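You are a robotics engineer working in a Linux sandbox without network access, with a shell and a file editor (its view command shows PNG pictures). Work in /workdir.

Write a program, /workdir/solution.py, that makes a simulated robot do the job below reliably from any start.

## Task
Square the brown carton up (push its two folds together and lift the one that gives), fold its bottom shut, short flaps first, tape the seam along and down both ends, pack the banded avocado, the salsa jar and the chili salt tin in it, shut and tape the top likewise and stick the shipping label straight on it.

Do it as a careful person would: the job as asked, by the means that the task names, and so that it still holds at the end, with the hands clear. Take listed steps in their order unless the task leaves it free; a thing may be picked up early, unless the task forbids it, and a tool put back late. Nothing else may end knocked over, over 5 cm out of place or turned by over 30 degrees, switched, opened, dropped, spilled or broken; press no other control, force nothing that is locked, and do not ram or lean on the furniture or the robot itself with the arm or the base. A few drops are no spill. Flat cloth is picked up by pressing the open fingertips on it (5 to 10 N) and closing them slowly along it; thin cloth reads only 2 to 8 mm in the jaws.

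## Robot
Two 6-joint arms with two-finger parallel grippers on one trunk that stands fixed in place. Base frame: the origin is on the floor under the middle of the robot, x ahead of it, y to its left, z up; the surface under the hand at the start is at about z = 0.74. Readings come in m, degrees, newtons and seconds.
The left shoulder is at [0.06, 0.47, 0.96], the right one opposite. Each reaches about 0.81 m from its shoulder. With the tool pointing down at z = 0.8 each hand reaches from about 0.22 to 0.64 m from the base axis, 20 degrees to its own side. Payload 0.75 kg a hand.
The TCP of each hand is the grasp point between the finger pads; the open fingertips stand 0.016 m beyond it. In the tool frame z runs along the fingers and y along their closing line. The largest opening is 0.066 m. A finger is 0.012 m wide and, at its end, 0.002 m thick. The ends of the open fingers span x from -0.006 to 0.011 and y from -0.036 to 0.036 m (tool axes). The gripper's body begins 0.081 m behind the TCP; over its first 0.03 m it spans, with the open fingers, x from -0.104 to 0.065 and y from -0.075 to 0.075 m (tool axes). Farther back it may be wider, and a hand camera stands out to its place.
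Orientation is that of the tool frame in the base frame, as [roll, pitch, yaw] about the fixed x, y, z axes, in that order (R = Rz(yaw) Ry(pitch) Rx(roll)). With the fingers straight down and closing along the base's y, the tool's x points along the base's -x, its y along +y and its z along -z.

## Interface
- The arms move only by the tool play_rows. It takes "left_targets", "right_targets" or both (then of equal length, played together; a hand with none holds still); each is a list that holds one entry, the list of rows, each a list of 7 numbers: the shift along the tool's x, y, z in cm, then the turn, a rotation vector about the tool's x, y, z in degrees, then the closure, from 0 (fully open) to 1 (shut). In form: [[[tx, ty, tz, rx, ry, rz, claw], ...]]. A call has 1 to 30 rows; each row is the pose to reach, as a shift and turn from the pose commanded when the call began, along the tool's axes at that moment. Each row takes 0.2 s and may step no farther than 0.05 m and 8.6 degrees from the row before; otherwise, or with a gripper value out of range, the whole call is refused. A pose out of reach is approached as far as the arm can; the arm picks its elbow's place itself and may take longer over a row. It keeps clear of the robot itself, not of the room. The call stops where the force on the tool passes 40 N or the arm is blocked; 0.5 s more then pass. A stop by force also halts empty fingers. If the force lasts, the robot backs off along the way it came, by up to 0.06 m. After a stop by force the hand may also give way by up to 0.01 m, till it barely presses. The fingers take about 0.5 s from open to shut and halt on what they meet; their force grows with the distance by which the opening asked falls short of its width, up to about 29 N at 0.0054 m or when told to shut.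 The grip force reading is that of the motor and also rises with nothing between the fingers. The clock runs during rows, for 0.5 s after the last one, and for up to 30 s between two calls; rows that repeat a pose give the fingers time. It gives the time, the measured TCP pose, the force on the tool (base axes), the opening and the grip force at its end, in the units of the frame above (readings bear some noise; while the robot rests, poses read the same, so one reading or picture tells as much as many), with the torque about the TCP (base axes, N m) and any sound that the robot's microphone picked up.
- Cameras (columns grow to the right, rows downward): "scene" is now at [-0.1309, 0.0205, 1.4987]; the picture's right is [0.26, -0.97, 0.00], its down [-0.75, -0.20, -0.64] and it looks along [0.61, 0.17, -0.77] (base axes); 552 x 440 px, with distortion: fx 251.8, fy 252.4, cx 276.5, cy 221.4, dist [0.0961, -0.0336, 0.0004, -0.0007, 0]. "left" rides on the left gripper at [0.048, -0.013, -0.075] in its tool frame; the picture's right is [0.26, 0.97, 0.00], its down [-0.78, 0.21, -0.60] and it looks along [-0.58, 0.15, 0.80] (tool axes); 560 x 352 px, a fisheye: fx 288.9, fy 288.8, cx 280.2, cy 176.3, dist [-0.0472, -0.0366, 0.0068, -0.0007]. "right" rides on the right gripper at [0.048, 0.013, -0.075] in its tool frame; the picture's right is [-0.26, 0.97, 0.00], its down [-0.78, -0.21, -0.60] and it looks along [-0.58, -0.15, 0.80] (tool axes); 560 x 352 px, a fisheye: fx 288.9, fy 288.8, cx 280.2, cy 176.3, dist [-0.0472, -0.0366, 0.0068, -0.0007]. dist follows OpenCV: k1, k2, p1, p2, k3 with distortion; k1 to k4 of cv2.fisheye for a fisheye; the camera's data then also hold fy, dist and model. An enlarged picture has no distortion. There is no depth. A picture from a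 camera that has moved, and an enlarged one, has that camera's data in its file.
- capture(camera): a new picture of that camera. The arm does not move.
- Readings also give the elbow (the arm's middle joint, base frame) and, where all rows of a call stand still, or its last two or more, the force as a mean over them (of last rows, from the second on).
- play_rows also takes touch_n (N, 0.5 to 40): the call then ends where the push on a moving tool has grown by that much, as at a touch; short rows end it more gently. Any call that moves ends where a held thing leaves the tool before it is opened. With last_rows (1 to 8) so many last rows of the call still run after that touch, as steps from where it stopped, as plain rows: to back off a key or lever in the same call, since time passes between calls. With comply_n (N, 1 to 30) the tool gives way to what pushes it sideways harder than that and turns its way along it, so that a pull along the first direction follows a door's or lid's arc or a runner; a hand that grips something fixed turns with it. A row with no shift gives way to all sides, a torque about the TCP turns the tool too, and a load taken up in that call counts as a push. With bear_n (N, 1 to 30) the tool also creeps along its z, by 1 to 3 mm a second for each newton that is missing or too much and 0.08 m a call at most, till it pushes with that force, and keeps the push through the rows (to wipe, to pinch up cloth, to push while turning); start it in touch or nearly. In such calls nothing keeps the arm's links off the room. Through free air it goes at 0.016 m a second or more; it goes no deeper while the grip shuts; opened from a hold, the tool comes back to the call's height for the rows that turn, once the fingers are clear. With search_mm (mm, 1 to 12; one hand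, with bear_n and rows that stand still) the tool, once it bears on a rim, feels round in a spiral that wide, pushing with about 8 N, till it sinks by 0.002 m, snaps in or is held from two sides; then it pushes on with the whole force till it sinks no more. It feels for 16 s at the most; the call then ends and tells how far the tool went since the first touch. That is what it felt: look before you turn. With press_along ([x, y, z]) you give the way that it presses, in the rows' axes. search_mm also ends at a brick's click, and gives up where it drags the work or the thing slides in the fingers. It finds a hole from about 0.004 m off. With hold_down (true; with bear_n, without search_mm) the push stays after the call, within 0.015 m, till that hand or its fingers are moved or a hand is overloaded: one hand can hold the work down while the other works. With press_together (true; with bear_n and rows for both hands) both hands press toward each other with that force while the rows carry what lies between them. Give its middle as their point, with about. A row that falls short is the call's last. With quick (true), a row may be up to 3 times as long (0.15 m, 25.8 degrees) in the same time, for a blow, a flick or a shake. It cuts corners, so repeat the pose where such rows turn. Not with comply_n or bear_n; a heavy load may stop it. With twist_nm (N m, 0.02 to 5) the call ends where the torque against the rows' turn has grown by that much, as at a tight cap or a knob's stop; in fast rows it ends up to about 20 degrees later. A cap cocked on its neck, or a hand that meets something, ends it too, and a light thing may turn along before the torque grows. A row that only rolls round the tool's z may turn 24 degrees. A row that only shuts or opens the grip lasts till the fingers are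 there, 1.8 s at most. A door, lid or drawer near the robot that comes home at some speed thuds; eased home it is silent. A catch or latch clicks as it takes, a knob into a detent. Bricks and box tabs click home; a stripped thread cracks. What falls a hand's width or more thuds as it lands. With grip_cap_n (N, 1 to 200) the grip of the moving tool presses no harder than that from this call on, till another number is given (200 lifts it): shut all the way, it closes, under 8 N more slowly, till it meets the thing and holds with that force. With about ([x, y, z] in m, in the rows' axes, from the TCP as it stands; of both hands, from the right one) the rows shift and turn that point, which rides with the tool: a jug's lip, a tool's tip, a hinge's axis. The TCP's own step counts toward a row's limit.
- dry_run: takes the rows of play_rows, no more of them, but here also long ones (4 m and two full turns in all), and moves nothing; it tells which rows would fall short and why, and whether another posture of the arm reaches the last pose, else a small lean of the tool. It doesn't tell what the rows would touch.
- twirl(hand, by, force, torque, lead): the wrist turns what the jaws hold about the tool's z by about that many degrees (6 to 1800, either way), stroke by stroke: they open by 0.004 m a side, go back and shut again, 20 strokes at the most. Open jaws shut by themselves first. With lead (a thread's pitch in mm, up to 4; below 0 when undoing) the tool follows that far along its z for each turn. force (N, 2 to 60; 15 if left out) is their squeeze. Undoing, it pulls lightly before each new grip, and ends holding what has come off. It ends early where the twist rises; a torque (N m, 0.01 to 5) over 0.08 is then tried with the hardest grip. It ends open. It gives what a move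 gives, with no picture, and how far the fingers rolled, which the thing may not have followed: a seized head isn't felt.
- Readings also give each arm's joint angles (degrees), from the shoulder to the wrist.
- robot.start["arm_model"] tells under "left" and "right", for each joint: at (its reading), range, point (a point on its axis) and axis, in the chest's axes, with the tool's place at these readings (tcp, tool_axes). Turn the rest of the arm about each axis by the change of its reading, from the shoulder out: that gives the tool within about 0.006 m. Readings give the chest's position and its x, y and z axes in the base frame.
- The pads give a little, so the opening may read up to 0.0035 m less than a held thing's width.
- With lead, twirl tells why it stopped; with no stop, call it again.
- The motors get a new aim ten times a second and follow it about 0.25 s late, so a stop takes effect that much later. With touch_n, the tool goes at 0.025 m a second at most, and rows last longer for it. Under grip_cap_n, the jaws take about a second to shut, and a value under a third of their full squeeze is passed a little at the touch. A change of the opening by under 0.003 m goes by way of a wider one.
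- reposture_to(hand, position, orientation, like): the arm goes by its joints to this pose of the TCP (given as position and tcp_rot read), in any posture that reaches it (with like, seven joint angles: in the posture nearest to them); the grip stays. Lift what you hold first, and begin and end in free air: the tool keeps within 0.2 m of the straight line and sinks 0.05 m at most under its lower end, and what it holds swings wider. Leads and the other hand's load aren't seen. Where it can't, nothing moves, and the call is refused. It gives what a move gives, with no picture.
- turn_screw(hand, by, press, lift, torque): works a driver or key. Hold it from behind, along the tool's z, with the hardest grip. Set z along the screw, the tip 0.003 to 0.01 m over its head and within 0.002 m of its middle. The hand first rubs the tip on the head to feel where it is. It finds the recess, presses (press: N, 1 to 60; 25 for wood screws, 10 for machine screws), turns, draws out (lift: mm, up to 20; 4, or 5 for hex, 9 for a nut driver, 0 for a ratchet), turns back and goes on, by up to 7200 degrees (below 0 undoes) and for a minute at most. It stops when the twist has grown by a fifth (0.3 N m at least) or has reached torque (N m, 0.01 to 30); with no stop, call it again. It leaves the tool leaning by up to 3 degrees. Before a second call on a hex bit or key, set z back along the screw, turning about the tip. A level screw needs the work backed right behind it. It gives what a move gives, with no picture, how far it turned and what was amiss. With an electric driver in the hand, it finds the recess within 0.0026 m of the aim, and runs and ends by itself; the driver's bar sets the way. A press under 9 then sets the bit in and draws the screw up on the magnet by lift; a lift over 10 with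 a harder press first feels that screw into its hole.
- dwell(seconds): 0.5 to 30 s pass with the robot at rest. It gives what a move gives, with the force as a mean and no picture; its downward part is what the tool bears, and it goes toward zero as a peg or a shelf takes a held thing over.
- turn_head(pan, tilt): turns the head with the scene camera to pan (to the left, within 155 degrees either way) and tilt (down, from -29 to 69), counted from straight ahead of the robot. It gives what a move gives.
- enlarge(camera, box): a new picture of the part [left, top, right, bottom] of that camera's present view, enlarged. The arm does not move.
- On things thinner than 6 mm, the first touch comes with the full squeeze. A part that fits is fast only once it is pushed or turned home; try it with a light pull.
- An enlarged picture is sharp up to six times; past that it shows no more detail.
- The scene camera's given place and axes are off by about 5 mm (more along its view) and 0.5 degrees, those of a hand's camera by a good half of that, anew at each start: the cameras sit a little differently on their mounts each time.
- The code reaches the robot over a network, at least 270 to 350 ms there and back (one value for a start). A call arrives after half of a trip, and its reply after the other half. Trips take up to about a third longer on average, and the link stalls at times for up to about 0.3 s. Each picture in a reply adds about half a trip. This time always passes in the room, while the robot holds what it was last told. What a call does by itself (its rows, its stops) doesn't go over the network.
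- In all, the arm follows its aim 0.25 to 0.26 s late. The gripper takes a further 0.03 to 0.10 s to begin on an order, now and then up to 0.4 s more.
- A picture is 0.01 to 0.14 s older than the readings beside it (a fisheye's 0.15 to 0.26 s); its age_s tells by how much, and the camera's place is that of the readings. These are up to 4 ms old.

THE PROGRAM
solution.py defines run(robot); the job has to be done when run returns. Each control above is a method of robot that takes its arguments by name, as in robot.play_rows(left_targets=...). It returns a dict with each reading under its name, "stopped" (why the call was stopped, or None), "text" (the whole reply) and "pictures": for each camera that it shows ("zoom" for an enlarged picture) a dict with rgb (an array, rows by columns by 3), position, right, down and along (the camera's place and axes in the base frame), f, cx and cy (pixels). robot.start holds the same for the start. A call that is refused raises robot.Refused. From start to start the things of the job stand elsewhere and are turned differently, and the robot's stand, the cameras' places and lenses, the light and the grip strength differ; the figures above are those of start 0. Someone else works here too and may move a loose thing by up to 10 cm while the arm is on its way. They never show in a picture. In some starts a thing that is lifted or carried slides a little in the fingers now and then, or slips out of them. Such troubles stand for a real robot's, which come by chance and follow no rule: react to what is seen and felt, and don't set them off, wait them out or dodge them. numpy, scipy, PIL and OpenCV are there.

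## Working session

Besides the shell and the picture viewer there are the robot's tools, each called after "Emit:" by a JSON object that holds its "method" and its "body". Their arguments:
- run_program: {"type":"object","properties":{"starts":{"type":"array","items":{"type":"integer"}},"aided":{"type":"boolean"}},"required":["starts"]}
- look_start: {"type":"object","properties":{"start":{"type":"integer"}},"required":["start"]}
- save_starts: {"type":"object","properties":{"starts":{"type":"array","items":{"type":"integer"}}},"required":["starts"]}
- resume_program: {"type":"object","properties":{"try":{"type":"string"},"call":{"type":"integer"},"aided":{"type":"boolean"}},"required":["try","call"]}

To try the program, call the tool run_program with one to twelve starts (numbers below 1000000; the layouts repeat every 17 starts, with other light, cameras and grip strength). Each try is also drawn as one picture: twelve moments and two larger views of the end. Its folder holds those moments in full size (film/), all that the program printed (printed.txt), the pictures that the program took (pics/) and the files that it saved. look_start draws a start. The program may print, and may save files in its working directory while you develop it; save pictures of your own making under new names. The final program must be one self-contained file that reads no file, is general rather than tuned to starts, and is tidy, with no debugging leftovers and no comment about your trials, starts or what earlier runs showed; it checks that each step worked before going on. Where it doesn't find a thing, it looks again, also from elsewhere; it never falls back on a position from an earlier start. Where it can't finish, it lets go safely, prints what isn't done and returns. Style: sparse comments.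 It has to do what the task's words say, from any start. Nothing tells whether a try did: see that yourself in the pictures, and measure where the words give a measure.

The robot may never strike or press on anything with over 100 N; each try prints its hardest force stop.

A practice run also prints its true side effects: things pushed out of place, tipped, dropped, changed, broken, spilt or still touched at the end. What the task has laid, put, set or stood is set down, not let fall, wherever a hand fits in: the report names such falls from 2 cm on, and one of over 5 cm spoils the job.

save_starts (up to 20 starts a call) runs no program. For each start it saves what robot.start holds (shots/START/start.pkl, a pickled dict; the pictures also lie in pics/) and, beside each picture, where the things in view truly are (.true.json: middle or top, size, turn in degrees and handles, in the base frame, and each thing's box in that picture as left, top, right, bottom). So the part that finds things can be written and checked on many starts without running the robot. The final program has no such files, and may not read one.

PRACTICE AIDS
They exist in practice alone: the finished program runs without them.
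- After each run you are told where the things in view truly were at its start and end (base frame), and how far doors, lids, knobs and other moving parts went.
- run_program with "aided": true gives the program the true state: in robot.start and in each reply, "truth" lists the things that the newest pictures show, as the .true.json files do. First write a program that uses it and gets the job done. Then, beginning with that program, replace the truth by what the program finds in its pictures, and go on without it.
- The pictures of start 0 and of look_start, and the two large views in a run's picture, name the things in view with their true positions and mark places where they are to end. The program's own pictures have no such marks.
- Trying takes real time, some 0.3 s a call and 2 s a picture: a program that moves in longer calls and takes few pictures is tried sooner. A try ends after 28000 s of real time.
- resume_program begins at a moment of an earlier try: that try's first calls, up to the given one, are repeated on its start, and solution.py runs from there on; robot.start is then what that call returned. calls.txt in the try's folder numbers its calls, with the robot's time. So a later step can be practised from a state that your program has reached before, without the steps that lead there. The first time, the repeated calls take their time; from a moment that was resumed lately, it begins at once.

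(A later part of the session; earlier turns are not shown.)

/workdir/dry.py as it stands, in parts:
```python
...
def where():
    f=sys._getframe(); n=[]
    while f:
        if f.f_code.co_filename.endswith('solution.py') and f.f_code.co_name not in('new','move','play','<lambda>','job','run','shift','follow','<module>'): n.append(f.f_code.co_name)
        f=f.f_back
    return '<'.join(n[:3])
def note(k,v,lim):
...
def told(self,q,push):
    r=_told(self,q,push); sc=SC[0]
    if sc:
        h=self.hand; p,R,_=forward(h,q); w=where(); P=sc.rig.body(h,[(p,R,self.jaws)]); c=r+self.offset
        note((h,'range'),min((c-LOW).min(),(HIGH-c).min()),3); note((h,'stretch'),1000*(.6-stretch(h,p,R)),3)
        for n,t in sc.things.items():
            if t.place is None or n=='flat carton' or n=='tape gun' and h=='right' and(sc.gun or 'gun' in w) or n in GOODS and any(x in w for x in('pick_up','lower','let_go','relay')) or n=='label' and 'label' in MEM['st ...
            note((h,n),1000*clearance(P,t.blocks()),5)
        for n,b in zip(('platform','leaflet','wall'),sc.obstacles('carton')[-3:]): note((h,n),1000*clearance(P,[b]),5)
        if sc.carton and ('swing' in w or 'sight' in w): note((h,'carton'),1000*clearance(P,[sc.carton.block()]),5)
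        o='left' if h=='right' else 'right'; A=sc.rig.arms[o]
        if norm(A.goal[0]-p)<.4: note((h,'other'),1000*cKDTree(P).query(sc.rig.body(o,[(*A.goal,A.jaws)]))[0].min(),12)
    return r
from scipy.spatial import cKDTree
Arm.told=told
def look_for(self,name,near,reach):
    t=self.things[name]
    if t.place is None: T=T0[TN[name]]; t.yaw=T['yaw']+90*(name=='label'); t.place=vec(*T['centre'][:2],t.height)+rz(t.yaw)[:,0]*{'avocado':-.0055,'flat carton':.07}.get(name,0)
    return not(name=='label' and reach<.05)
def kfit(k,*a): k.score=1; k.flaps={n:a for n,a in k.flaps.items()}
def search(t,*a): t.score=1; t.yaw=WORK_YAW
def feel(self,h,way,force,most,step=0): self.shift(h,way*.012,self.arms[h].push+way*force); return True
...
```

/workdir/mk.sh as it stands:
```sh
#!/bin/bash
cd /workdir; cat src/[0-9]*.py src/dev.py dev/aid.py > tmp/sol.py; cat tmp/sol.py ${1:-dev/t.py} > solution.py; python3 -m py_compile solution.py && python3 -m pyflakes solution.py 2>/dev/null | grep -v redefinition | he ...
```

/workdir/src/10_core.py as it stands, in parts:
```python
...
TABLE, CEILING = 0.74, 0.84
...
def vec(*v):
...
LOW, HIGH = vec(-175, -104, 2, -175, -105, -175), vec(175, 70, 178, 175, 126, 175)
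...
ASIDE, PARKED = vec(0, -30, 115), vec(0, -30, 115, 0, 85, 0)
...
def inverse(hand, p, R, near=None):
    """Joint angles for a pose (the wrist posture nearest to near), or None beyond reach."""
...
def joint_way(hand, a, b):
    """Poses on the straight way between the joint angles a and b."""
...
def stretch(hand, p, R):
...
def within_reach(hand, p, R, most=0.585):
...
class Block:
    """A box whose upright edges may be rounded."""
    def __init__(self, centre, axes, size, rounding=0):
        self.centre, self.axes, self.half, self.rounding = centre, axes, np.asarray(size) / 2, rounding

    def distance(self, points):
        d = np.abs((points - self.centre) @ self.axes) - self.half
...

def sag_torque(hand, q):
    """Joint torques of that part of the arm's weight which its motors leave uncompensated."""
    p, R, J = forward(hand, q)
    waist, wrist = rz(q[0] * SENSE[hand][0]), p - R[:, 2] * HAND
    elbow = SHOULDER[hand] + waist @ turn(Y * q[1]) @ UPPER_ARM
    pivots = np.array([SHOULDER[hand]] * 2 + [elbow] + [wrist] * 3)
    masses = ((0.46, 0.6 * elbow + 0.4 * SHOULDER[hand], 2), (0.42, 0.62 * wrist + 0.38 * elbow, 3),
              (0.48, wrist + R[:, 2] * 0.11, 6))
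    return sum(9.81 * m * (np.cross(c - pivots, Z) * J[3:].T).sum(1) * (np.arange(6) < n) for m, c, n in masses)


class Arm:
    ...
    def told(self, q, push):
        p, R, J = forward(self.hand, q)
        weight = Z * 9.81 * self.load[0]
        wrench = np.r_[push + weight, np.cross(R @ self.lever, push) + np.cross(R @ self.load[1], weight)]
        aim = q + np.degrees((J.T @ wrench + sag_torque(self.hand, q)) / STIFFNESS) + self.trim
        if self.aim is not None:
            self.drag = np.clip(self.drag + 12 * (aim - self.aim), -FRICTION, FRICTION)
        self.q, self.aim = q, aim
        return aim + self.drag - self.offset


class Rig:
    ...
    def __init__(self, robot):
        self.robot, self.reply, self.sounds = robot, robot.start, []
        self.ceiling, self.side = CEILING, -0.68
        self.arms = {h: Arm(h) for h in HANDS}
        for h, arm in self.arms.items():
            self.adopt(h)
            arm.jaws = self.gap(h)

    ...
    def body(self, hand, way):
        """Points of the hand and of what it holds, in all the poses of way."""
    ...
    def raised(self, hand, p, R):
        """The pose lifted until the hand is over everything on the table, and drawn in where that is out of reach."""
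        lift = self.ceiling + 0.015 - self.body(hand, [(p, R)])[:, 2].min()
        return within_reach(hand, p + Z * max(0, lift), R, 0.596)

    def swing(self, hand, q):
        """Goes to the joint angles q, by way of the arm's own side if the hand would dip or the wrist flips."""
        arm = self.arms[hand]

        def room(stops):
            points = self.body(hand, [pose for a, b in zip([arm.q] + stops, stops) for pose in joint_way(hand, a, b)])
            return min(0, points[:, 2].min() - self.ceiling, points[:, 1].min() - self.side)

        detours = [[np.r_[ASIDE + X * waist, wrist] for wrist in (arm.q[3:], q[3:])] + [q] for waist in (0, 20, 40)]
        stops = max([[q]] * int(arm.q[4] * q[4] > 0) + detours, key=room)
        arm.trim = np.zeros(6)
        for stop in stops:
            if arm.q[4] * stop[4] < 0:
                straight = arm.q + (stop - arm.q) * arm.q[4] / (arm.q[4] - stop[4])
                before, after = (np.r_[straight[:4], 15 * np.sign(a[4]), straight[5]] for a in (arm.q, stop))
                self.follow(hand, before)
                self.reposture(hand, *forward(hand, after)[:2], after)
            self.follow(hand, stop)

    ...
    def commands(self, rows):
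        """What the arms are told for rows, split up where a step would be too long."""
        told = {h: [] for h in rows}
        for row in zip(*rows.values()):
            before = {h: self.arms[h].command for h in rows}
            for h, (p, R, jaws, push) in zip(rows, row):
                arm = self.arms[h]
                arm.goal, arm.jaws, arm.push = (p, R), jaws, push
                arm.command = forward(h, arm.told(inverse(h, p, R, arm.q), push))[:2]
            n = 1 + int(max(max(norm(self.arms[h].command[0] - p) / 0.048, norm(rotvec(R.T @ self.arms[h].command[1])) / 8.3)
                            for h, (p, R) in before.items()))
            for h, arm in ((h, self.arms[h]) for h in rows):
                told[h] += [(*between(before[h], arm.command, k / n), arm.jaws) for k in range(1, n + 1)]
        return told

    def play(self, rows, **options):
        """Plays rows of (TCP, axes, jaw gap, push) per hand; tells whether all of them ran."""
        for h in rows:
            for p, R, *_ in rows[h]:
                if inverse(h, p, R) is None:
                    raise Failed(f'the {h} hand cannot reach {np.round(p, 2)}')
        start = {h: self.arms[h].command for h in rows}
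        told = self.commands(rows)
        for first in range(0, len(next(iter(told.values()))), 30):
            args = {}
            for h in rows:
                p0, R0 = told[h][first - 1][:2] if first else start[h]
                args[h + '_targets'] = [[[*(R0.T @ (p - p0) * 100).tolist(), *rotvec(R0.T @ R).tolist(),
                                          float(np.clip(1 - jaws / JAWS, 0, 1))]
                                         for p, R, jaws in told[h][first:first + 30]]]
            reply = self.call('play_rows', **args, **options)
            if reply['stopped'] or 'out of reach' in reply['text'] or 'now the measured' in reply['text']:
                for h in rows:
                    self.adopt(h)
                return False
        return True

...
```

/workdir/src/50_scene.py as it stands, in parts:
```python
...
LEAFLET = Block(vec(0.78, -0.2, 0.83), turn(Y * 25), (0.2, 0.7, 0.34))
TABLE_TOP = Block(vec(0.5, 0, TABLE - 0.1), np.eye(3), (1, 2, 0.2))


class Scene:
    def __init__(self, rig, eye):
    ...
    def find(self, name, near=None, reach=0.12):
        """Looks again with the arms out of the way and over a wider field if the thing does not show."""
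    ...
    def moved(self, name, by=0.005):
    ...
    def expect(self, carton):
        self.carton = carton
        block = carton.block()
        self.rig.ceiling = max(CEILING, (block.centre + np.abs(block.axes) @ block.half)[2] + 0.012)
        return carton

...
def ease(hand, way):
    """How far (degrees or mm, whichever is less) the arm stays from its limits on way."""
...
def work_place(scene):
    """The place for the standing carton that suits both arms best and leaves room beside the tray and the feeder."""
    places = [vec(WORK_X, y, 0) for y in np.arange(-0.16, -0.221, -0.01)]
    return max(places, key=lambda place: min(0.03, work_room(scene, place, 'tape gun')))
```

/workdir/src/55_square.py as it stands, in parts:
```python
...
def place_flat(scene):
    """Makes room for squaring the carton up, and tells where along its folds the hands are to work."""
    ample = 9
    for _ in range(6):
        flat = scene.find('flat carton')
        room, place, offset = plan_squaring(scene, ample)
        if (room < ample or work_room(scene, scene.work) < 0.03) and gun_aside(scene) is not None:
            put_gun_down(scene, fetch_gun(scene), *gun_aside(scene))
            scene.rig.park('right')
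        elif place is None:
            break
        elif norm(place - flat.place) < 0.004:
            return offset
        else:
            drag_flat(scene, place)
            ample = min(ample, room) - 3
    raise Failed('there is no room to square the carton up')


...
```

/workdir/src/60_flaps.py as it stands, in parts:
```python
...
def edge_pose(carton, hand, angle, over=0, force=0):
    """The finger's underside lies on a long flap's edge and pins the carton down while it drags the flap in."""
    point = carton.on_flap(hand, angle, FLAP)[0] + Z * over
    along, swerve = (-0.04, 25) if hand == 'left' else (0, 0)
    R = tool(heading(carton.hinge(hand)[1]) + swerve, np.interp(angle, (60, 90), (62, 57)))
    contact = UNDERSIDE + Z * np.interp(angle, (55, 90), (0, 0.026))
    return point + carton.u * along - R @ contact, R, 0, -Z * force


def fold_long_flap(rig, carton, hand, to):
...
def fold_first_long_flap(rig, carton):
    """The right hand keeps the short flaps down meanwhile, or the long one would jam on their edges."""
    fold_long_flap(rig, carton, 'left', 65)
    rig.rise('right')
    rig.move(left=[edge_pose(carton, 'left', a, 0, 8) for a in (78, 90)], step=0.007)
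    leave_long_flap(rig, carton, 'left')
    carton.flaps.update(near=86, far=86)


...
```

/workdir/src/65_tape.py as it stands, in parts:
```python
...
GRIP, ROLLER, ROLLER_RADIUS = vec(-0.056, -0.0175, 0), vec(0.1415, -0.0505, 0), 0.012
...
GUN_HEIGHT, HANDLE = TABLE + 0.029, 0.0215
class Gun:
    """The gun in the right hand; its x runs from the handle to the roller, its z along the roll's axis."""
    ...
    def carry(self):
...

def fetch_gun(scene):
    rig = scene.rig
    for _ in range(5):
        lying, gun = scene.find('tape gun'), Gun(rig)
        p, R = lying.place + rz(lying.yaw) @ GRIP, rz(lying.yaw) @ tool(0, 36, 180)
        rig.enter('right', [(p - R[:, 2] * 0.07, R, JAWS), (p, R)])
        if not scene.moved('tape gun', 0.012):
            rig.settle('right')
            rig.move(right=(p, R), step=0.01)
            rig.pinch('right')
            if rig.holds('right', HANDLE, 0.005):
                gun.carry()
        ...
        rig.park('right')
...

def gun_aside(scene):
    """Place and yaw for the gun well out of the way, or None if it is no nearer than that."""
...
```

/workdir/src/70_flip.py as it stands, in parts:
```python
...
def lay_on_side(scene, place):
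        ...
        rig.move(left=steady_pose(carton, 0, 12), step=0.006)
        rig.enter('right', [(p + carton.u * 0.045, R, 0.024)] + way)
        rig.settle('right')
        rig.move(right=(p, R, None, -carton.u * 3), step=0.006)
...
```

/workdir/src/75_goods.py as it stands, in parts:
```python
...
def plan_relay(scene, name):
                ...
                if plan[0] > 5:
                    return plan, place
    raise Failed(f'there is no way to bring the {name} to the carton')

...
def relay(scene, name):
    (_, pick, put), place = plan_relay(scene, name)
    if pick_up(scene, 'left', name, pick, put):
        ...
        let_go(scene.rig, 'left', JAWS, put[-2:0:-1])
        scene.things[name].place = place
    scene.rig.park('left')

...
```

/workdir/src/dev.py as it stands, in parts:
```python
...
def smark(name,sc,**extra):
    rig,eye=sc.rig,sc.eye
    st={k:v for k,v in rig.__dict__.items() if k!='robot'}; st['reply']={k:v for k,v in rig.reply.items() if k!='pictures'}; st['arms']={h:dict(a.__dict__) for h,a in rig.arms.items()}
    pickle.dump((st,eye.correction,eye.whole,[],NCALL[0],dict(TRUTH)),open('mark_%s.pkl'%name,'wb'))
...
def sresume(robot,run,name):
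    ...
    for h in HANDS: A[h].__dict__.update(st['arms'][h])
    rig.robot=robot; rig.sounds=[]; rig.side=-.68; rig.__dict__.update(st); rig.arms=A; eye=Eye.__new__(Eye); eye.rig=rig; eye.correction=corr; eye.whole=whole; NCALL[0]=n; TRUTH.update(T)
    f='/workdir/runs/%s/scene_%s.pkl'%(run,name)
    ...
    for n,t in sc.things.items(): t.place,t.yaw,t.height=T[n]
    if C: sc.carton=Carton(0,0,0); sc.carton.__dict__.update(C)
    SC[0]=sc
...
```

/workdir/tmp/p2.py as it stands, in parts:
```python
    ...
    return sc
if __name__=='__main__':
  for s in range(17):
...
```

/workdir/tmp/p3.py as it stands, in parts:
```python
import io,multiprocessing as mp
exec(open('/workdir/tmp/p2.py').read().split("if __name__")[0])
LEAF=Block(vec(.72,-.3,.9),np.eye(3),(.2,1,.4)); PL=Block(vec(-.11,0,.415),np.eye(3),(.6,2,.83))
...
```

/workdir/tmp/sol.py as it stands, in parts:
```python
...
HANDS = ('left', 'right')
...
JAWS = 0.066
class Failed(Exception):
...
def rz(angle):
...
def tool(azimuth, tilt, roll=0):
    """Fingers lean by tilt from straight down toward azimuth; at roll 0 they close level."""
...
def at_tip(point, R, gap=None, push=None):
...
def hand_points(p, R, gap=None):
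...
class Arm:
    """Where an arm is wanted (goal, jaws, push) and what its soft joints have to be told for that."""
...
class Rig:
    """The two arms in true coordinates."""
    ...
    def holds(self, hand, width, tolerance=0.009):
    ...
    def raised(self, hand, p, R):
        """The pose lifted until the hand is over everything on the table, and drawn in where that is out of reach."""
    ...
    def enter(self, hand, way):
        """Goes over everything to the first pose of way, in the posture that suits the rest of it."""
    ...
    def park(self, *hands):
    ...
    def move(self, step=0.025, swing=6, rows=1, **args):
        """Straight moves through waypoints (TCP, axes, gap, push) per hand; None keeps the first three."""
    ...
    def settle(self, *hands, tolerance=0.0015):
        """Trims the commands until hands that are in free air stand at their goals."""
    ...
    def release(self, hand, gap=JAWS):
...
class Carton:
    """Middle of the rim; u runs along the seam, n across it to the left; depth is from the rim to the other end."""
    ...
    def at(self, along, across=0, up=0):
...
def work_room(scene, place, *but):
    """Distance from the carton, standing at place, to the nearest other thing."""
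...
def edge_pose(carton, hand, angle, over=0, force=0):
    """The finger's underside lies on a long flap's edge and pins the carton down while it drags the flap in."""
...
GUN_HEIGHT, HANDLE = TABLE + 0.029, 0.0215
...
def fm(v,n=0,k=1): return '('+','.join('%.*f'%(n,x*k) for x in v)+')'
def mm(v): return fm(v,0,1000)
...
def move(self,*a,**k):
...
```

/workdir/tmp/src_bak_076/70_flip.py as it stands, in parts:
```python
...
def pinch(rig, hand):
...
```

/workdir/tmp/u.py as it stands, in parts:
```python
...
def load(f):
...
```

```bash
cd /workdir; python3 - <<'E'
p='src/65_tape.py'; s=open(p).read()
a=s.index("def fetch_gun("); b=s.index("def gun_aside(")
s=s[:a]+'''def gun_way(grip, yaw, axes):
    """Down to the grip of the lying gun; the hand turns a little off its line where the wrist would be at a limit."""
    ways = [[(grip + Z * 0.11, rz(yaw + off) @ axes.T), (grip + Z * 0.025, R), (grip, R)]
            for off in (0, 4, -4, 8, -8, 12, -12) for R in [rz(yaw + off) @ tool(0, 37, 180)]]
    return max(ways, key=lambda way: min(8, ease('right', way)))


def fetch_gun(scene):
    rig = scene.rig
    for _ in range(5):
        lying, gun = scene.find('tape gun'), Gun(rig)
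        over, near, grasp = gun_way(lying.place + rz(lying.yaw) @ GRIP, lying.yaw, gun.axes)
        rig.enter('right', [(*over, JAWS), near, grasp])
        if not scene.moved('tape gun', 0.012):
            rig.move(right=(near[0] + Z * 0.02, near[1]), step=0.015)
            rig.settle('right')
            rig.move(right=grasp, step=0.01)
            rig.pinch('right')
            if rig.holds('right', HANDLE, 0.005):
                gun.carry()
                rig.move(right=over, step=0.012)
                if rig.holds('right', HANDLE, 0.005):
                    scene.gun, scene.gun_home = gun, scene.gun_home or (lying.place, lying.yaw)
                    return gun
            rig.release('right')
            rig.move(right=over)
        rig.park('right')
    raise Failed('the tape gun could not be picked up')


def put_gun_down(scene, gun, centre, yaw):
    rig, lying = scene.rig, scene.things['tape gun']
    over, near, grasp = gun_way(centre - rz(yaw) @ gun.axes.T @ gun.origin, yaw, gun.axes)
    rig.enter('right', [over, near, grasp])
    rig.move(right=near, step=0.01)
    rig.arms['right'].load = (0, np.zeros(3))
    rig.move(right=(*grasp, None, -Z), step=0.004)
    rig.release('right')
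    lying.place, lying.yaw, scene.gun = centre, yaw, None
    rig.move(right=[(near[0] + Z * 0.02,), over])


'''+s[b:]
open(p,'w').write(s)
p='src/70_flip.py'; s=open(p).read()
s=s.replace("""        rig.enter('right', [(p + carton.u * 0.045, R, 0.024)] + way)
""","""        rig.enter('right', [(p + carton.u * 0.045 - carton.n * 0.09 + Z * 0.08, R, 0.024)] + way)
        rig.move(right=(p + carton.u * 0.045,), step=0.015)
""")
open(p,'w').write(s)
p='src/50_scene.py'; s=open(p).read()
s=s.replace("min(0.03, work_room","min(0.019, work_room")
open(p,'w').write(s)
p='dry.py'; s=open(p).read()
s=s.replace("from scipy.spatial import cKDTree","""from scipy.spatial import cKDTree
_posture=posture
def posture(h,way,now=None):
    q,m=_posture(h,way,now)
    if now is not None:
        note((h,'posture'),m,4)
        if q is not None: m=max(m,0)
    return q,m""")
open(p,'w').write(s)
E
cat > dryall.sh <<'E'
#!/bin/bash
cd /workdir; ./mk.sh; L=${@:-$(seq 0 16)}; echo $L | tr ' ' '\n' | xargs -P2 -n1 sh -c 'python3 dry.py $0 > tmp/dry_$0.txt 2>&1'; for i in $L; do cat tmp/dry_$i.txt; done | cut -c1-220 | sed 's/commands<//'
E
chmod +x dryall.sh; ./dryall.sh 0 1 3 5 12 11
```

```text
0 | calls | 284 | 28s |   plan 8 (440,-110,750) -0.03 |   plan 18 (364,-135,750) 0.03 | FAILED pack_goods Failed('the avocado could not be packed')
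     fold_bottom left other 3 fold_long_flap<fold_first_long_flap
     turn_over right posture 3 enter<lay_on_side<turn_over
     turn_over right range -3 lay_on_side<turn_over
1 | calls | 336 | 28s |   plan -1 (370,-290,750) -0.03 |   plan 12 (380,-270,750) -0.03 |   plan 12 (380,-270,750) -0.03
     fold_bottom left stretch 2 fold_short_flaps<fold_flaps
     fold_bottom left other 3 fold_long_flap<fold_first_long_flap
     tape_bottom left stretch -4 run_tape<tape_seam
     tape_bottom right carton 2 swing<enter
     turn_over left stretch 1 enter<lay_on_side
     turn_over right posture 1 enter<lay_on_side<turn_over
     turn_over right range -1 lay_on_side<turn_over
     fold_top left other 5 fold_long_flap<fold_first_long_flap
     tape_top left range 0 run_tape<tape_seam
3 | calls | 342 | 21s |   plan 10 (390,-70,750) -0.03 |   plan 10 (390,-70,750) -0.03
     fold_bottom left other 3 fold_long_flap<fold_first_long_flap
     tape_bottom right leaflet -19 fetch_gun<tape_seam
     tape_bottom right wall -38 swing<enter
     turn_over right posture 3 enter<lay_on_side<turn_over
     turn_over right range -3 lay_on_side<turn_over
     fold_top left other 5 fold_long_flap<fold_first_long_flap
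     tape_top right leaflet -23 put_gun_down<tape_seam
5 | calls | 340 | 33s |   plan 4 (380,-250,750) -0.03 |   plan 4 (380,-250,750) -0.03 |   plan 4 (380,-250,750) -0.03
     fold_bottom left other 3 fold_long_flap<fold_first_long_flap
     turn_over right posture 2 enter<lay_on_side<turn_over
     turn_over right range -2 lay_on_side<turn_over
     fold_top left other 5 fold_long_flap<fold_first_long_flap
12 | calls | 344 | 26s |   plan -4 (410,-220,750) -0.03 |   plan 10 (380,-270,750) -0.03 |   plan 10 (380,-270,750) -0.03
     fold_bottom left other 3 fold_long_flap<fold_first_long_flap
     turn_over right posture 3 enter<lay_on_side<turn_over
     turn_over right range -3 lay_on_side<turn_over
     fold_top left other 5 fold_long_flap<fold_first_long_flap
11 | calls | 284 | 17s |   plan 8 (370,-110,750) -0.03 |   plan 10 (380,-130,750) -0.03 |   plan 10 (380,-130,750) -0.03 | FAILED pack_goods Failed('the avocado could not be packed')
     square_up right platform -2 fetch_gun<place_flat
     fold_bottom left other 3 fold_long_flap<fold_first_long_flap
     turn_over right posture 3 enter<lay_on_side<turn_over
     turn_over right range -3 lay_on_side<turn_over
```

```bash
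cd /workdir; python3 - <<'E'
p='src/75_goods.py'; s=open(p).read()
s=s.replace("                    return plan, place\n","                    return plan, trial.things[name]\n")
s=s.replace("(_, pick, put), place = plan_relay","(_, pick, put), laid = plan_relay").replace("        scene.things[name].place = place\n","        scene.things[name] = laid\n")
open(p,'w').write(s)
p='src/70_flip.py'; s=open(p).read()
s=s.replace("""[(p + carton.u * 0.045 - carton.n * 0.09 + Z * 0.08, R, 0.024)] + way)
        rig.move(right=(p + carton.u * 0.045,), step=0.015)""","""[(p + carton.u * 0.045 - carton.n * 0.06 + Z * 0.06, rz(-25) @ R, 0.024)] + way)
        rig.move(right=(p + carton.u * 0.045, R), step=0.015)""")
open(p,'w').write(s)
p='src/10_core.py'; s=open(p).read()
s=s.replace("        return aim + self.drag - self.offset\n","        return np.clip(aim + self.drag - self.offset, LOW + 1, HIGH - 1)\n")
s=s.replace("arm.told(inverse(h, p, R, arm.q), push))[:2]","arm.told(inverse(h, *within_reach(h, p, R, 0.603), arm.q), push))[:2]")
s=s.replace("""                if inverse(h, p, R) is None:
""","""                if stretch(h, p, R) > 0.62:
""")
open(p,'w').write(s)
p='dry.py'; s=open(p).read()
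s=s.replace("'<module>'","'<module>','commands','told','note'").replace("n[:3]","n[:4]").replace("c=r+self.offset","c=self.aim+self.drag")
open(p,'w').write(s)
E
grep -n "LOW, HIGH" src/10_core.py; python3 - <<'E'
import pickle
s=pickle.load(open('/workdir/shots/0/start.pkl','rb')); print([j['range'] for j in s['arm_model']['right']['joints']] if 'joints' in s['arm_model']['right'] else s['arm_model']['right'])
E
./dryall.sh 0 1 3 11
```

```text
80:LOW, HIGH = vec(-175, -104, 2, -175, -105, -175), vec(175, 70, 178, 175, 126, 175)
{'at': [54.81, 30.06, 0.0, 56.96, -0.01, 94.0, 54.46], 'range': [[-175.0, 175.0], [-104.0, 70.0], [0.0, 0.0], [2.0, 178.0], [-175.0, 175.0], [-105.0, 126.0], [-175.0, 175.0]], 'point': [[0.06, -0.47, -0.0481], [0.06, -0.47, 0.0], [0.06, -0.47, 0.0], [0.1763, -0.3051, 0.2298], [0.2914, -0.1418, 0.2402], [0.3489, -0.0602, 0.2454], [0.3479, -0.0617, 0.1407]], 'axis': [[0.0, 0.0, 1.0], [-0.8173, 0.5763, 0.0], [0.0, 0.0, 0.0], [-0.8173, 0.5763, 0.0], [0.5755, 0.8162, 0.052], [-0.8173, 0.5763, -0.0001], [-0.0101, -0.0145, -0.9998]], 'slides': [False, False, False, False, False, False, False], 'tcp': [0.347, -0.0631, 0.0457], 'tool_axes': [[-0.9999, -0.0052, 0.0094], [-0.0054, 0.9999, -0.0145], [-0.0093, -0.0145, -0.9999]]}
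0 | calls | 358 | 35s |   plan 8 (440,-110,750) -0.03 |   plan 18 (364,-135,750) 0.03
     fold_bottom left other 3 fold_long_flap<fold_first_long_flap<fold_flaps<fold_bottom
     turn_over right range -3 lay_on_side<turn_over
     fold_top left other 5 fold_long_flap<fold_first_long_flap<fold_flaps<fold_top
1 | calls | 336 | 32s |   plan -1 (370,-290,750) -0.03 |   plan 12 (380,-270,750) -0.03 |   plan 12 (380,-270,750) -0.03
     fold_bottom left stretch 2 fold_short_flaps<fold_flaps<fold_bottom
     fold_bottom left other 3 fold_long_flap<fold_first_long_flap<fold_flaps<fold_bottom
     tape_bottom left stretch -1 run_tape<tape_seam<tape_bottom
     tape_bottom right carton 2 swing<enter<put_gun_down<tape_seam
     turn_over left stretch 1 enter<lay_on_side<turn_over
     turn_over right range -1 lay_on_side<turn_over
     fold_top left other 5 fold_long_flap<fold_first_long_flap<fold_flaps<fold_top
     tape_top left range 0 run_tape<tape_seam<tape_top
3 | calls | 342 | 26s |   plan 10 (390,-70,750) -0.03 |   plan 10 (390,-70,750) -0.03
     fold_bottom left other 3 fold_long_flap<fold_first_long_flap<fold_flaps<fold_bottom
     tape_bottom right leaflet -19 fetch_gun<tape_seam<tape_bottom
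     tape_bottom right wall -38 swing<enter<put_gun_down<tape_seam
     turn_over right range -3 lay_on_side<turn_over
     fold_top left other 5 fold_long_flap<fold_first_long_flap<fold_flaps<fold_top
     tape_top right leaflet -23 put_gun_down<tape_seam<tape_top
11 | calls | 359 | 35s |   plan 8 (370,-110,750) -0.03 |   plan 10 (380,-130,750) -0.03 |   plan 10 (380,-130,750) -0.03
     square_up right platform -2 fetch_gun<place_flat<square_up
     fold_bottom left other 3 fold_long_flap<fold_first_long_flap<fold_flaps<fold_bottom
     turn_over right range -3 lay_on_side<turn_over
     fold_top left other 5 fold_long_flap<fold_first_long_flap<fold_flaps<fold_top
     tape_top right platform 0 put_gun_down<tape_seam<tape_top
```

```bash
cd /workdir; python3 - <<'E'
p='src/10_core.py'; s=open(p).read()
a=s.index("    def swing(self"); b=s.index("        arm.trim = np.zeros(6)\n        for stop in stops")
s=s[:a]+'''    def route(self, hand, q):
        """Stops on the way to the joint angles q that keep the hand high and off the wall; the wrist flips aside."""
        now, inward, best = self.arms[hand].q, vec(40, 0, 0, 0, 0, 0), (-1, None)
        asides = [[]] * int(now[4] * q[4] > 0) \\
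            + [[np.r_[ASIDE + X * waist, wrist] for wrist in (now[3:], q[3:])] for waist in (0, 20, 40)]
        for stops in sorted((leave + aside + arrive + [q] for aside in asides for leave in ([], [now + inward])
                             for arrive in ([], [q + inward])), key=len):
            points = self.body(hand, [pose for a, b in zip([now] + stops, stops) for pose in joint_way(hand, a, b)])
            room = min(points[:, 2].min() - self.ceiling, points[:, 1].min() - self.side)
            if room > best[0] + 0.003:
                best = room, stops
            if room > 0:
                break
        return best[1]

    def swing(self, hand, q):
        arm, stops = self.arms[hand], self.route(hand, q)
'''+s[b:]
open(p,'w').write(s)
p='src/60_flaps.py'; s=open(p).read()
s=s.replace("fold_long_flap(rig, carton, 'left', 65)","fold_long_flap(rig, carton, 'left', 58)").replace("for a in (78, 90)]","for a in (68, 79, 90)]")
open(p,'w').write(s)
p='src/55_square.py'; s=open(p).read()
s=s.replace("if (room < ample or work_room(scene, scene.work) < 0.03)","if (room < ample - 3 or work_room(scene, scene.work) < 0.018)")
open(p,'w').write(s)
E
./dryall.sh 1 3
```

```text
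1 | calls | 336 | 33s |   plan -1 (370,-290,750) -0.03 |   plan 12 (380,-270,750) -0.03 |   plan 12 (380,-270,750) -0.03
     fold_bottom left stretch 2 fold_short_flaps<fold_flaps<fold_bottom
     fold_bottom left other 3 fold_long_flap<fold_first_long_flap<fold_flaps<fold_bottom
     tape_bottom left stretch -1 run_tape<tape_seam<tape_bottom
     tape_bottom right carton 2 swing<enter<put_gun_down<tape_seam
     turn_over left stretch 1 enter<lay_on_side<turn_over
     turn_over right range -1 lay_on_side<turn_over
     fold_top left other 5 fold_long_flap<fold_first_long_flap<fold_flaps<fold_top
     tape_top left range 0 run_tape<tape_seam<tape_top
3 | calls | 342 | 24s |   plan 10 (390,-70,750) -0.03 |   plan 10 (390,-70,750) -0.03
     fold_bottom left other 3 fold_long_flap<fold_first_long_flap<fold_flaps<fold_bottom
     tape_bottom right leaflet -19 fetch_gun<tape_seam<tape_bottom
     tape_bottom right wall -38 swing<enter<put_gun_down<tape_seam
     turn_over right range -3 lay_on_side<turn_over
     fold_top left other 5 fold_long_flap<fold_first_long_flap<fold_flaps<fold_top
     tape_top right leaflet -23 put_gun_down<tape_seam<tape_top
```

```bash
cd /workdir; cat > tmp/r1.py <<'E'
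exec(open('/workdir/tmp/p2.py').read().split("if __name__")[0])
from scipy.spatial import cKDTree
rig=Rig.__new__(Rig); rig.arms={h:Arm(h) for h in HANDS}; rig.ceiling=.975; rig.side=-.675
k=Carton(vec(.41,-.16,.912),-30,.172)
p,R,*_=at_tip(k.at(0,-.03,-.011),tool(k.yaw+90,3,180)); B=hand_points(p,R,JAWS)
for a in (0,15,30,45,58):
    e=edge_pose(k,'left',a); A=hand_points(*e[:3]); d,i=cKDTree(B).query(A); j=d.argmin(); print(a,'%.0f'%(1000*d[j]),mm((A[j]-e[0])@e[1]),mm((B[i[j]]-p)@R))
g=Gun(rig); g.carry(); W=gun_way(vec(.44,-.56,GUN_HEIGHT)+rz(5)@GRIP,5,g.axes); up=rig.raised('right',*W[0]); q,m=posture('right',[up]+W,vec(85,0,86,-41,70,21)); print(fm(q),m,mm(rig.body('right',[up]).min(0)))
rig.arms['right'].q=vec(85,0,86,-41,70,21); S=rig.route('right',q); print([fm(s) for s in S])
for a,b in zip([rig.arms['right'].q]+S,S): print(mm(rig.body('right',joint_way('right',a,b)).min(0)))
E
python3 tmp/r1.py
```

```text
0 25 (-2,-1,16) (65,-23,-65)
15 9 (-2,1,16) (65,-23,-65)
30 5 (-6,8,2) (65,-23,-65)
45 4 (-12,14,-12) (65,-23,-65)
58 7 (-19,18,-30) (65,-23,-75)
(-37,-24,136,57,39,101) 28.324589052072696 (208,-666,990)
['(0,-30,115,-41,70,21)', '(0,-30,115,57,39,101)', '(-37,-24,136,57,39,101)']
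(89,-713,936)
(222,-696,908)
(208,-666,990)
```

```bash
cd /workdir; python3 - <<'E'
p='src/10_core.py'; s=open(p).read()
s=s.replace("room = min(points[:, 2].min() - self.ceiling, points[:, 1].min() - self.side)","""room = min(points[:, 2].min() - CEILING, points[:, 1].min() - self.side,
                       self.tallest.distance(points).min() - 0.02)""")
s=s.replace("self.ceiling, self.side = CEILING, -0.68","self.tallest, self.side = TABLE_TOP, -0.68")
s=s.replace("lift = self.ceiling + 0.015 - self.body(hand, [(p, R)])[:, 2].min()","lift = max(CEILING + 0.015, self.tallest.top + 0.027) - self.body(hand, [(p, R)])[:, 2].min()")
s=s.replace("""self.rounding = centre, axes, np.asarray(size) / 2, rounding
""","""self.rounding = centre, axes, np.asarray(size) / 2, rounding
        self.top = centre[2] + np.abs(axes[2]) @ self.half
""")
s=s.replace("""def sag_torque(""","""TABLE_TOP = Block(vec(0.5, 0, TABLE - 0.1), np.eye(3), (1, 2, 0.2))


def sag_torque(""")
open(p,'w').write(s)
p='src/50_scene.py'; s=open(p).read()
s=s.replace("TABLE_TOP = Block(vec(0.5, 0, TABLE - 0.1), np.eye(3), (1, 2, 0.2))\n","")
s=s.replace("""        self.carton = carton
        block = carton.block()
        self.rig.ceiling = max(CEILING, (block.centre + np.abs(block.axes) @ block.half)[2] + 0.012)
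""","""        self.carton, self.rig.tallest = carton, carton.block()
""")
open(p,'w').write(s)
p='src/60_flaps.py'; s=open(p).read()
s=s.replace("(-0.04, 25) if hand","(-0.052, 25) if hand")
open(p,'w').write(s)
p='src/dev.py'; s=open(p).read()
s=s.replace("if k!='robot'}","if k not in('robot','tallest')}").replace("rig.sounds=[];","rig.sounds=[]; rig.tallest=TABLE_TOP;").replace("sc.carton.__dict__.update(C)","sc.carton.__dict__.update(C); sc.expect(sc.carton)")
open(p,'w').write(s)
E
./dryall.sh 1 3
```

```text
1 | calls | 341 | 28s |   plan -1 (370,-290,750) -0.03 |   plan 12 (380,-270,750) -0.03 |   plan 12 (380,-270,750) -0.03
     fold_bottom left stretch 2 fold_short_flaps<fold_flaps<fold_bottom
     fold_bottom left other 9 fold_long_flap<fold_first_long_flap<fold_flaps<fold_bottom
     tape_bottom left stretch -1 run_tape<tape_seam<tape_bottom
     turn_over left stretch 1 enter<lay_on_side<turn_over
     turn_over right range -1 lay_on_side<turn_over
     fold_top left other 10 fold_long_flap<fold_first_long_flap<fold_flaps<fold_top
     tape_top left range 0 run_tape<tape_seam<tape_top
3 | calls | 345 | 26s |   plan 10 (390,-70,750) -0.03 |   plan 10 (390,-70,750) -0.03
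     fold_bottom left other 9 fold_long_flap<fold_first_long_flap<fold_flaps<fold_bottom
     tape_bottom right leaflet -19 fetch_gun<tape_seam<tape_bottom
     turn_over right range -3 lay_on_side<turn_over
     fold_top left other 10 fold_long_flap<fold_first_long_flap<fold_flaps<fold_top
     tape_top right leaflet -23 put_gun_down<tape_seam<tape_top
```

Emit:
{"method": "run_program", "body": {"starts": [2,3,4,6], "aided": true}}

```text
start 2: the program ran to its end; ended at 461 s after 226 calls; force stops 1, the hardest at 40 N; side effects: none; picture: runs/077_start2/film.png
truly, at the start (base frame, m): brown carton middle [0.379, -0.045, 0.742], turned -72.0 degrees; banded avocado middle [0.366, 0.208, 0.772], turned -95.0 degrees; brown carton inside top [0.337, -0.059, 0.813], turned -72.0 degrees; salsa jar middle [0.441, 0.253, 0.778], turned -95.0 degrees; chili salt tin middle [0.433, 0.164, 0.761], turned -95.0 degrees; shipping label middle [0.558, 0.145, 0.815], turned -108.0 degrees; brown carton left wall middle [0.37, -0.016, 0.748], turned to 2.0 degrees (shut 90.0, open 0.0); brown carton left bottom flap middle [0.291, -0.042, 0.748], turned to 0.0 degrees (shut 90.0, open 0.0); brown carton front bottom flap middle [0.297, -0.071, 0.742], turned to 0.0 degrees (shut 90.0, open 0.0); brown carton left top flap middle [0.449, 0.009, 0.748], turned to 0.0 degrees (shut 90.0, open 0.0); brown carton back wall middle [0.422, -0.178, 0.751], turned to 178.0 degrees (shut 90.0, open 0.0); brown carton front top flap middle [0.461, -0.019, 0.742], turned to 0.0 degrees (shut 90.0, open 0.0); brown carton back bottom flap middle [0.339, -0.205, 0.751], turned to 0.0 degrees (shut 90.0, open 0.0); brown carton back top flap middle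 [0.504, -0.152, 0.751], turned to 0.0 degrees (shut 90.0, open 0.0); goods tray middle [0.403, 0.212, 0.746], turned -95.0 degrees; label feeder middle [0.583, 0.137, 0.777], turned -108.0 degrees
truly, at the end (base frame, m): brown carton middle [0.344, -0.19, 0.861], turned -41.0 degrees; banded avocado middle [0.366, 0.208, 0.772], turned -95.0 degrees; brown carton inside top [0.392, -0.136, 0.906], turned -41.0 degrees; salsa jar middle [0.441, 0.253, 0.778], turned -95.0 degrees; chili salt tin middle [0.433, 0.164, 0.761], turned -95.0 degrees; shipping label middle [0.558, 0.145, 0.815], turned -108.0 degrees; brown carton front bottom flap middle [0.344, -0.19, 0.948], turned to -0.3 degrees (shut 90.0, open 0.0); brown carton right bottom flap middle [0.448, -0.184, 0.925], turned to 61.7 degrees (shut 90.0, open 0.0); red tape gun middle [0.441, -0.613, 0.769], turned 6.0 degrees; brown carton right wall middle [0.471, -0.206, 0.861], turned to 86.9 degrees (shut 90.0, open 0.0); brown carton left bottom flap middle [0.342, -0.094, 0.923], turned to 65.5 degrees (shut 90.0, open 0.0); brown carton front top flap middle [0.344, -0.19, 0.775], turned to -0.3 degrees (shut 90.0, open 0.0); brown carton back bottom flap middle [0.445, -0.087, 0.948], turned to -0.0 degrees (shut 90.0, open 0.0); brown carton right top flap middle [0.471, -0.207, 0.779], turned to -0.1 degrees (shut 90.0, open 0.0); goods tray middle [0.403, 0.212, 0.746], turned -95.0 degrees
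truly, parts that move: brown carton left wall turns from 90 (shut) to 0 (open) degrees: 2 at the start, 2 to 131.5 on the way, 86.9 at the end; brown carton left bottom flap turns from 90 (shut) to 0 (open) degrees: 0 at the start, 0 to 113.8 on the way, 65.5 at the end; brown carton front bottom flap turns from 90 (shut) to 0 (open) degrees: 0 at the start, -4.2 to 0.5 on the way, -0.3 at the end; brown carton left top flap turns from 90 (shut) to 0 (open) degrees: 0 at the start, 0 to 0.3 on the way, 0.3 at the end; brown carton back wall turns from 90 (shut) to 0 (open) degrees: 178 at the start, 48.5 to 178 on the way, 93.1 at the end; brown carton front top flap turns from 90 (shut) to 0 (open) degrees: 0 at the start, -0.3 to 15.4 on the way, -0.3 at the end; brown carton back bottom flap turns from 90 (shut) to 0 (open) degrees: 0 at the start, -13.2 to 13.2 on the way, -0 at the end; brown carton back top flap turns from 90 (shut) to 0 (open) degrees: 0 at the start, -13.5 to 5 on the way, 5 at the end

start 3: the program ran to its end; ended at 358 s after 182 calls; force stops 2, the hardest at 40 N; side effects: none; picture: runs/077_start3/film.png
truly, at the start (base frame, m): brown carton middle [0.421, -0.008, 0.742], turned -86.0 degrees; banded avocado middle [0.43, 0.184, 0.772], turned -7.0 degrees; brown carton inside top [0.376, -0.012, 0.813], turned -86.0 degrees; salsa jar middle [0.386, 0.259, 0.778], turned -7.0 degrees; chili salt tin middle [0.475, 0.249, 0.761], turned -7.0 degrees; shipping label middle [0.614, 0.235, 0.815], turned -94.0 degrees; brown carton back bottom flap middle [0.345, -0.154, 0.751], turned to 0.0 degrees (shut 90.0, open 0.0); brown carton front bottom flap middle [0.335, -0.015, 0.742], turned to 0.0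 degrees (shut 90.0, open 0.0); brown carton left bottom flap middle [0.336, 0.016, 0.748], turned to 0.0 degrees (shut 90.0, open 0.0); brown carton back wall middle [0.431, -0.148, 0.751], turned to 178.0 degrees (shut 90.0, open 0.0); brown carton left wall middle [0.419, 0.022, 0.748], turned to 2.0 degrees (shut 90.0, open 0.0); goods tray middle [0.427, 0.22, 0.746], turned -7.0 degrees; brown carton back top flap middle [0.517, -0.141, 0.751], turned to 0.0 degrees (shut 90.0, open 0.0); brown carton left top flap middle [0.501, 0.028, 0.748], turned to 0.0 degrees (shut 90.0, open 0.0); brown carton front top flap middle [0.507, -0.002, 0.742], turned to 0.0 degrees (shut 90.0, open 0.0); label feeder middle [0.64, 0.233, 0.777], turned -94.0 degrees
truly, at the end (base frame, m): brown carton middle [0.337, -0.189, 0.861], turned -38.0 degrees; banded avocado middle [0.43, 0.184, 0.772], turned -7.0 degrees; brown carton inside top [0.382, -0.133, 0.906], turned -38.0 degrees; salsa jar middle [0.386, 0.259, 0.778], turned -7.0 degrees; chili salt tin middle [0.475, 0.249, 0.761], turned -7.0 degrees; shipping label middle [0.614, 0.235, 0.815], turned -94.0 degrees; brown carton front bottom flap middle [0.337, -0.19, 0.947], turned to -1.3 degrees (shut 90.0, open 0.0); brown carton right bottom flap middle [0.438, -0.178, 0.926], turned to 59.6 degrees (shut 90.0, open 0.0); brown carton right wall middle [0.463, -0.197, 0.861], turned to 89.3 degrees (shut 90.0, open 0.0); red tape gun middle [0.491, -0.37, 0.769], turned 11.0 degrees; brown carton left bottom flap middle [0.326, -0.089, 0.928], turned to 56.4 degrees (shut 90.0, open 0.0); brown carton front top flap middle [0.334, -0.193, 0.775], turned to -8.2 degrees (shut 90.0, open 0.0); brown carton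 back bottom flap middle [0.426, -0.08, 0.948], turned to 4.6 degrees (shut 90.0, open 0.0); goods tray middle [0.427, 0.22, 0.746], turned -7.0 degrees; brown carton right top flap middle [0.463, -0.197, 0.779], turned to -0.2 degrees (shut 90.0, open 0.0)
truly, parts that move: brown carton back bottom flap turns from 90 (shut) to 0 (open) degrees: 0 at the start, -14.9 to 19.8 on the way, 4.6 at the end; brown carton front bottom flap turns from 90 (shut) to 0 (open) degrees: 0 at the start, -7.3 to 4.3 on the way, -1.3 at the end; brown carton left bottom flap turns from 90 (shut) to 0 (open) degrees: 0 at the start, 0 to 103 on the way, 56.4 at the end; brown carton back wall turns from 90 (shut) to 0 (open) degrees: 178 at the start, 49.6 to 178 on the way, 90.7 at the end; brown carton left wall turns from 90 (shut) to 0 (open) degrees: 2 at the start, 2 to 130.4 on the way, 89.3 at the end; brown carton back top flap turns from 90 (shut) to 0 (open) degrees: 0 at the start, -11.8 to 6.6 on the way, 5 at the end; brown carton left top flap turns from 90 (shut) to 0 (open) degrees: 0 at the start, 0 to 0 on the way, 0 at the end; brown carton front top flap turns from 90 (shut) to 0 (open) degrees: 0 at the start, -12.3 to 14.8 on the way, -8.2 at the end

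start 4: the program ran to its end; ended at 502 s after 249 calls; force stops 2, the hardest at 44 N; side effects: none; picture: runs/077_start4/film.png
truly, at the start (base frame, m): brown carton middle [0.421, -0.201, 0.742], turned -65.0 degrees; banded avocado middle [0.355, 0.155, 0.772], turned -94.0 degrees; brown carton inside top [0.38, -0.22, 0.813], turned -65.0 degrees; salsa jar middle [0.429, 0.202, 0.778], turned -94.0 degrees; chili salt tin middle [0.423, 0.112, 0.761], turned -94.0 degrees; shipping label middle [0.551, 0.036, 0.815], turned -82.0 degrees; goods tray middle [0.392, 0.16, 0.746], turned -94.0 degrees; brown carton left bottom flap middle [0.333, -0.209, 0.748], turned to 0.0 degrees (shut 90.0, open 0.0); brown carton front bottom flap middle [0.343, -0.238, 0.742], turned to 0.0 degrees (shut 90.0, open 0.0); brown carton left wall middle [0.408, -0.174, 0.748], turned to 2.0 degrees (shut 90.0, open 0.0); brown carton back bottom flap middle [0.401, -0.365, 0.751], turned to 0.0 degrees (shut 90.0, open 0.0); label feeder middle [0.576, 0.039, 0.777], turned -82.0 degrees; brown carton back wall middle [0.48, -0.328, 0.751], turned to 178.0 degrees (shut 90.0, open 0.0); brown carton left top flap middle [0.483, -0.14, 0.748], turned to 0.0 degrees (shut 90.0, open 0.0); brown carton front top flap middle [0.499, -0.165, 0.742], turned to 0.0 degrees (shut 90.0, open 0.0); brown carton back top flap middle [0.558, -0.292, 0.751], turned to 0.0 degrees (shut 90.0, open 0.0)
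truly, at the end (base frame, m): brown carton middle [0.281, -0.148, 0.861], turned -18.0 degrees; banded avocado middle [0.355, 0.155, 0.772], turned -94.0 degrees; brown carton inside top [0.304, -0.08, 0.906], turned -18.0 degrees; salsa jar middle [0.429, 0.202, 0.778], turned -94.0 degrees; chili salt tin middle [0.423, 0.112, 0.761], turned -94.0 degrees; shipping label middle [0.551, 0.036, 0.815], turned -82.0 degrees; brown carton front bottom flap middle [0.281, -0.15, 0.947], turned to -2.0 degrees (shut 90.0, open 0.0); red tape gun middle [0.447, -0.549, 0.769], turned 8.0 degrees; brown carton right bottom flap middle [0.377, -0.102, 0.927], turned to 57.8 degrees (shut 90.0, open 0.0); linen caddy middle [0.537, 0.52, 0.764], turned -90.0 degrees; caddy knob middle [0.395, 0.737, 0.761], turned -90.0 degrees; brown carton right wall middle [0.405, -0.113, 0.861], turned to 85.7 degrees (shut 90.0, open 0.0); brown carton left bottom flap middle [0.24, -0.062, 0.927], turned to 58.6 degrees (shut 90.0, open 0.0); brown carton front top flap middle [0.28, -0.152, 0.775], turned to -7.0 degrees (shut 90.0, open 0.0)
truly, parts that move: brown carton left bottom flap turns from 90 (shut) to 0 (open) degrees: 0 at the start, 0 to 110.9 on the way, 58.6 at the end; brown carton front bottom flap turns from 90 (shut) to 0 (open) degrees: 0 at the start, -5.6 to 5.3 on the way, -2 at the end; brown carton left wall turns from 90 (shut) to 0 (open) degrees: 2 at the start, 2 to 131.5 on the way, 85.3 at the end; brown carton back bottom flap turns from 90 (shut) to 0 (open) degrees: 0 at the start, -12.7 to 5.2 on the way, -1.9 at the end; brown carton back wall turns from 90 (shut) to 0 (open) degrees: 178 at the start, 48.5 to 178 on the way, 94.7 at the end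; brown carton left top flap turns from 90 (shut) to 0 (open) degrees: 0 at the start, 0 to 0.7 on the way, 0.7 at the end; brown carton front top flap turns from 90 (shut) to 0 (open) degrees: 0 at the start, -8.7 to 4.6 on the way, -7 at the end; brown carton back top flap turns from 90 (shut) to 0 (open) degrees: 0 at the start, -1.8 to 8.2 on the way, 5.8 at the end

start 6: the program ran to its end; ended at 153 s after 100 calls; force stops 1, the hardest at 45 N; side effects: none; picture: runs/077_start6/film.png
truly, at the start (base frame, m): brown carton middle [0.39, -0.112, 0.742], turned -107.0 degrees; banded avocado middle [0.333, 0.13, 0.772], turned -97.0 degrees; brown carton inside top [0.347, -0.099, 0.813], turned -107.0 degrees; salsa jar middle [0.408, 0.174, 0.778], turned -97.0 degrees; chili salt tin middle [0.398, 0.085, 0.761], turned -97.0 degrees; shipping label middle [0.537, 0.163, 0.815], turned -115.0 degrees; brown carton left bottom flap middle [0.32, -0.059, 0.748], turned to 0.0 degrees (shut 90.0, open 0.0); brown carton front bottom flap middle [0.307, -0.086, 0.742], turned to 0.0 degrees (shut 90.0, open 0.0); brown carton left wall middle [0.399, -0.083, 0.748], turned to 2.0 degrees (shut 90.0, open 0.0); brown carton back bottom flap middle [0.266, -0.22, 0.751], turned to 0.0 degrees (shut 90.0, open 0.0); brown carton back wall middle [0.348, -0.246, 0.751], turned to 178.0 degrees (shut 90.0, open 0.0); brown carton left top flap middle [0.477, -0.108, 0.748], turned to 0.0 degrees (shut 90.0, open 0.0); brown carton front top flap middle [0.472, -0.138, 0.742], turned to 0.0 degrees (shut 90.0, open 0.0); brown carton back top flap middle [0.43, -0.271, 0.751], turned to 0.0 degrees (shut 90.0, open 0.0); goods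 tray middle [0.369, 0.133, 0.746], turned -97.0 degrees; label feeder middle [0.56, 0.152, 0.777], turned -115.0 degrees
truly, at the end (base frame, m): brown carton middle [0.393, -0.102, 0.742], turned -108.0 degrees; banded avocado middle [0.333, 0.13, 0.772], turned -97.0 degrees; brown carton inside top [0.351, -0.088, 0.813], turned -108.0 degrees; salsa jar middle [0.408, 0.174, 0.778], turned -97.0 degrees; chili salt tin middle [0.398, 0.085, 0.761], turned -97.0 degrees; shipping label middle [0.537, 0.163, 0.815], turned -115.0 degrees; red tape gun middle [0.447, -0.459, 0.769], turned 16.0 degrees; brown carton right wall middle [0.341, -0.264, 0.744], turned to 2.0 degrees (shut 90.0, open 0.0); brown carton right top flap middle [0.42, -0.289, 0.744], turned to -0.0 degrees (shut 90.0, open 0.0); brown carton back wall middle [0.351, -0.235, 0.751], turned to 178.0 degrees (shut 90.0, open 0.0); brown carton right bottom flap middle [0.263, -0.238, 0.744], turned to -0.0 degrees (shut 90.0, open 0.0); brown carton back top flap middle [0.433, -0.261, 0.751], turned to 0.0 degrees (shut 90.0, open 0.0); brown carton back bottom flap middle [0.268, -0.209, 0.751], turned to 0.0 degrees (shut 90.0, open 0.0); linen caddy middle [0.537, 0.62, 0.764], turned -90.0 degrees
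truly, parts that move: brown carton left bottom flap turns from 90 (shut) to 0 (open) degrees: 0 at the start, 0 to 0 on the way, 0 at the end; brown carton front bottom flap turns from 90 (shut) to 0 (open) degrees: 0 at the start, 0 to 0 on the way, 0 at the end; brown carton left wall turns from 90 (shut) to 0 (open) degrees: 2 at the start, 2 to 2 on the way, 2 at the end; brown carton back bottom flap turns from 90 (shut) to 0 (open) degrees: 0 at the start, 0 to 0 on the way, 0 at the end; brown carton back wall turns from 90 (shut) to 0 (open) degrees: 178 at the start, 178 to 178 on the way, 178 at the end; brown carton left top flap turns from 90 (shut) to 0 (open) degrees: 0 at the start, 0 to 0 on the way, 0 at the end; brown carton front top flap turns from 90 (shut) to 0 (open) degrees: 0 at the start, 0 to 0 on the way, 0 at the end; brown carton back top flap turns from 90 (shut) to 0 (open) degrees: 0 at the start, 0 to 0 on the way, 0 at the end
```

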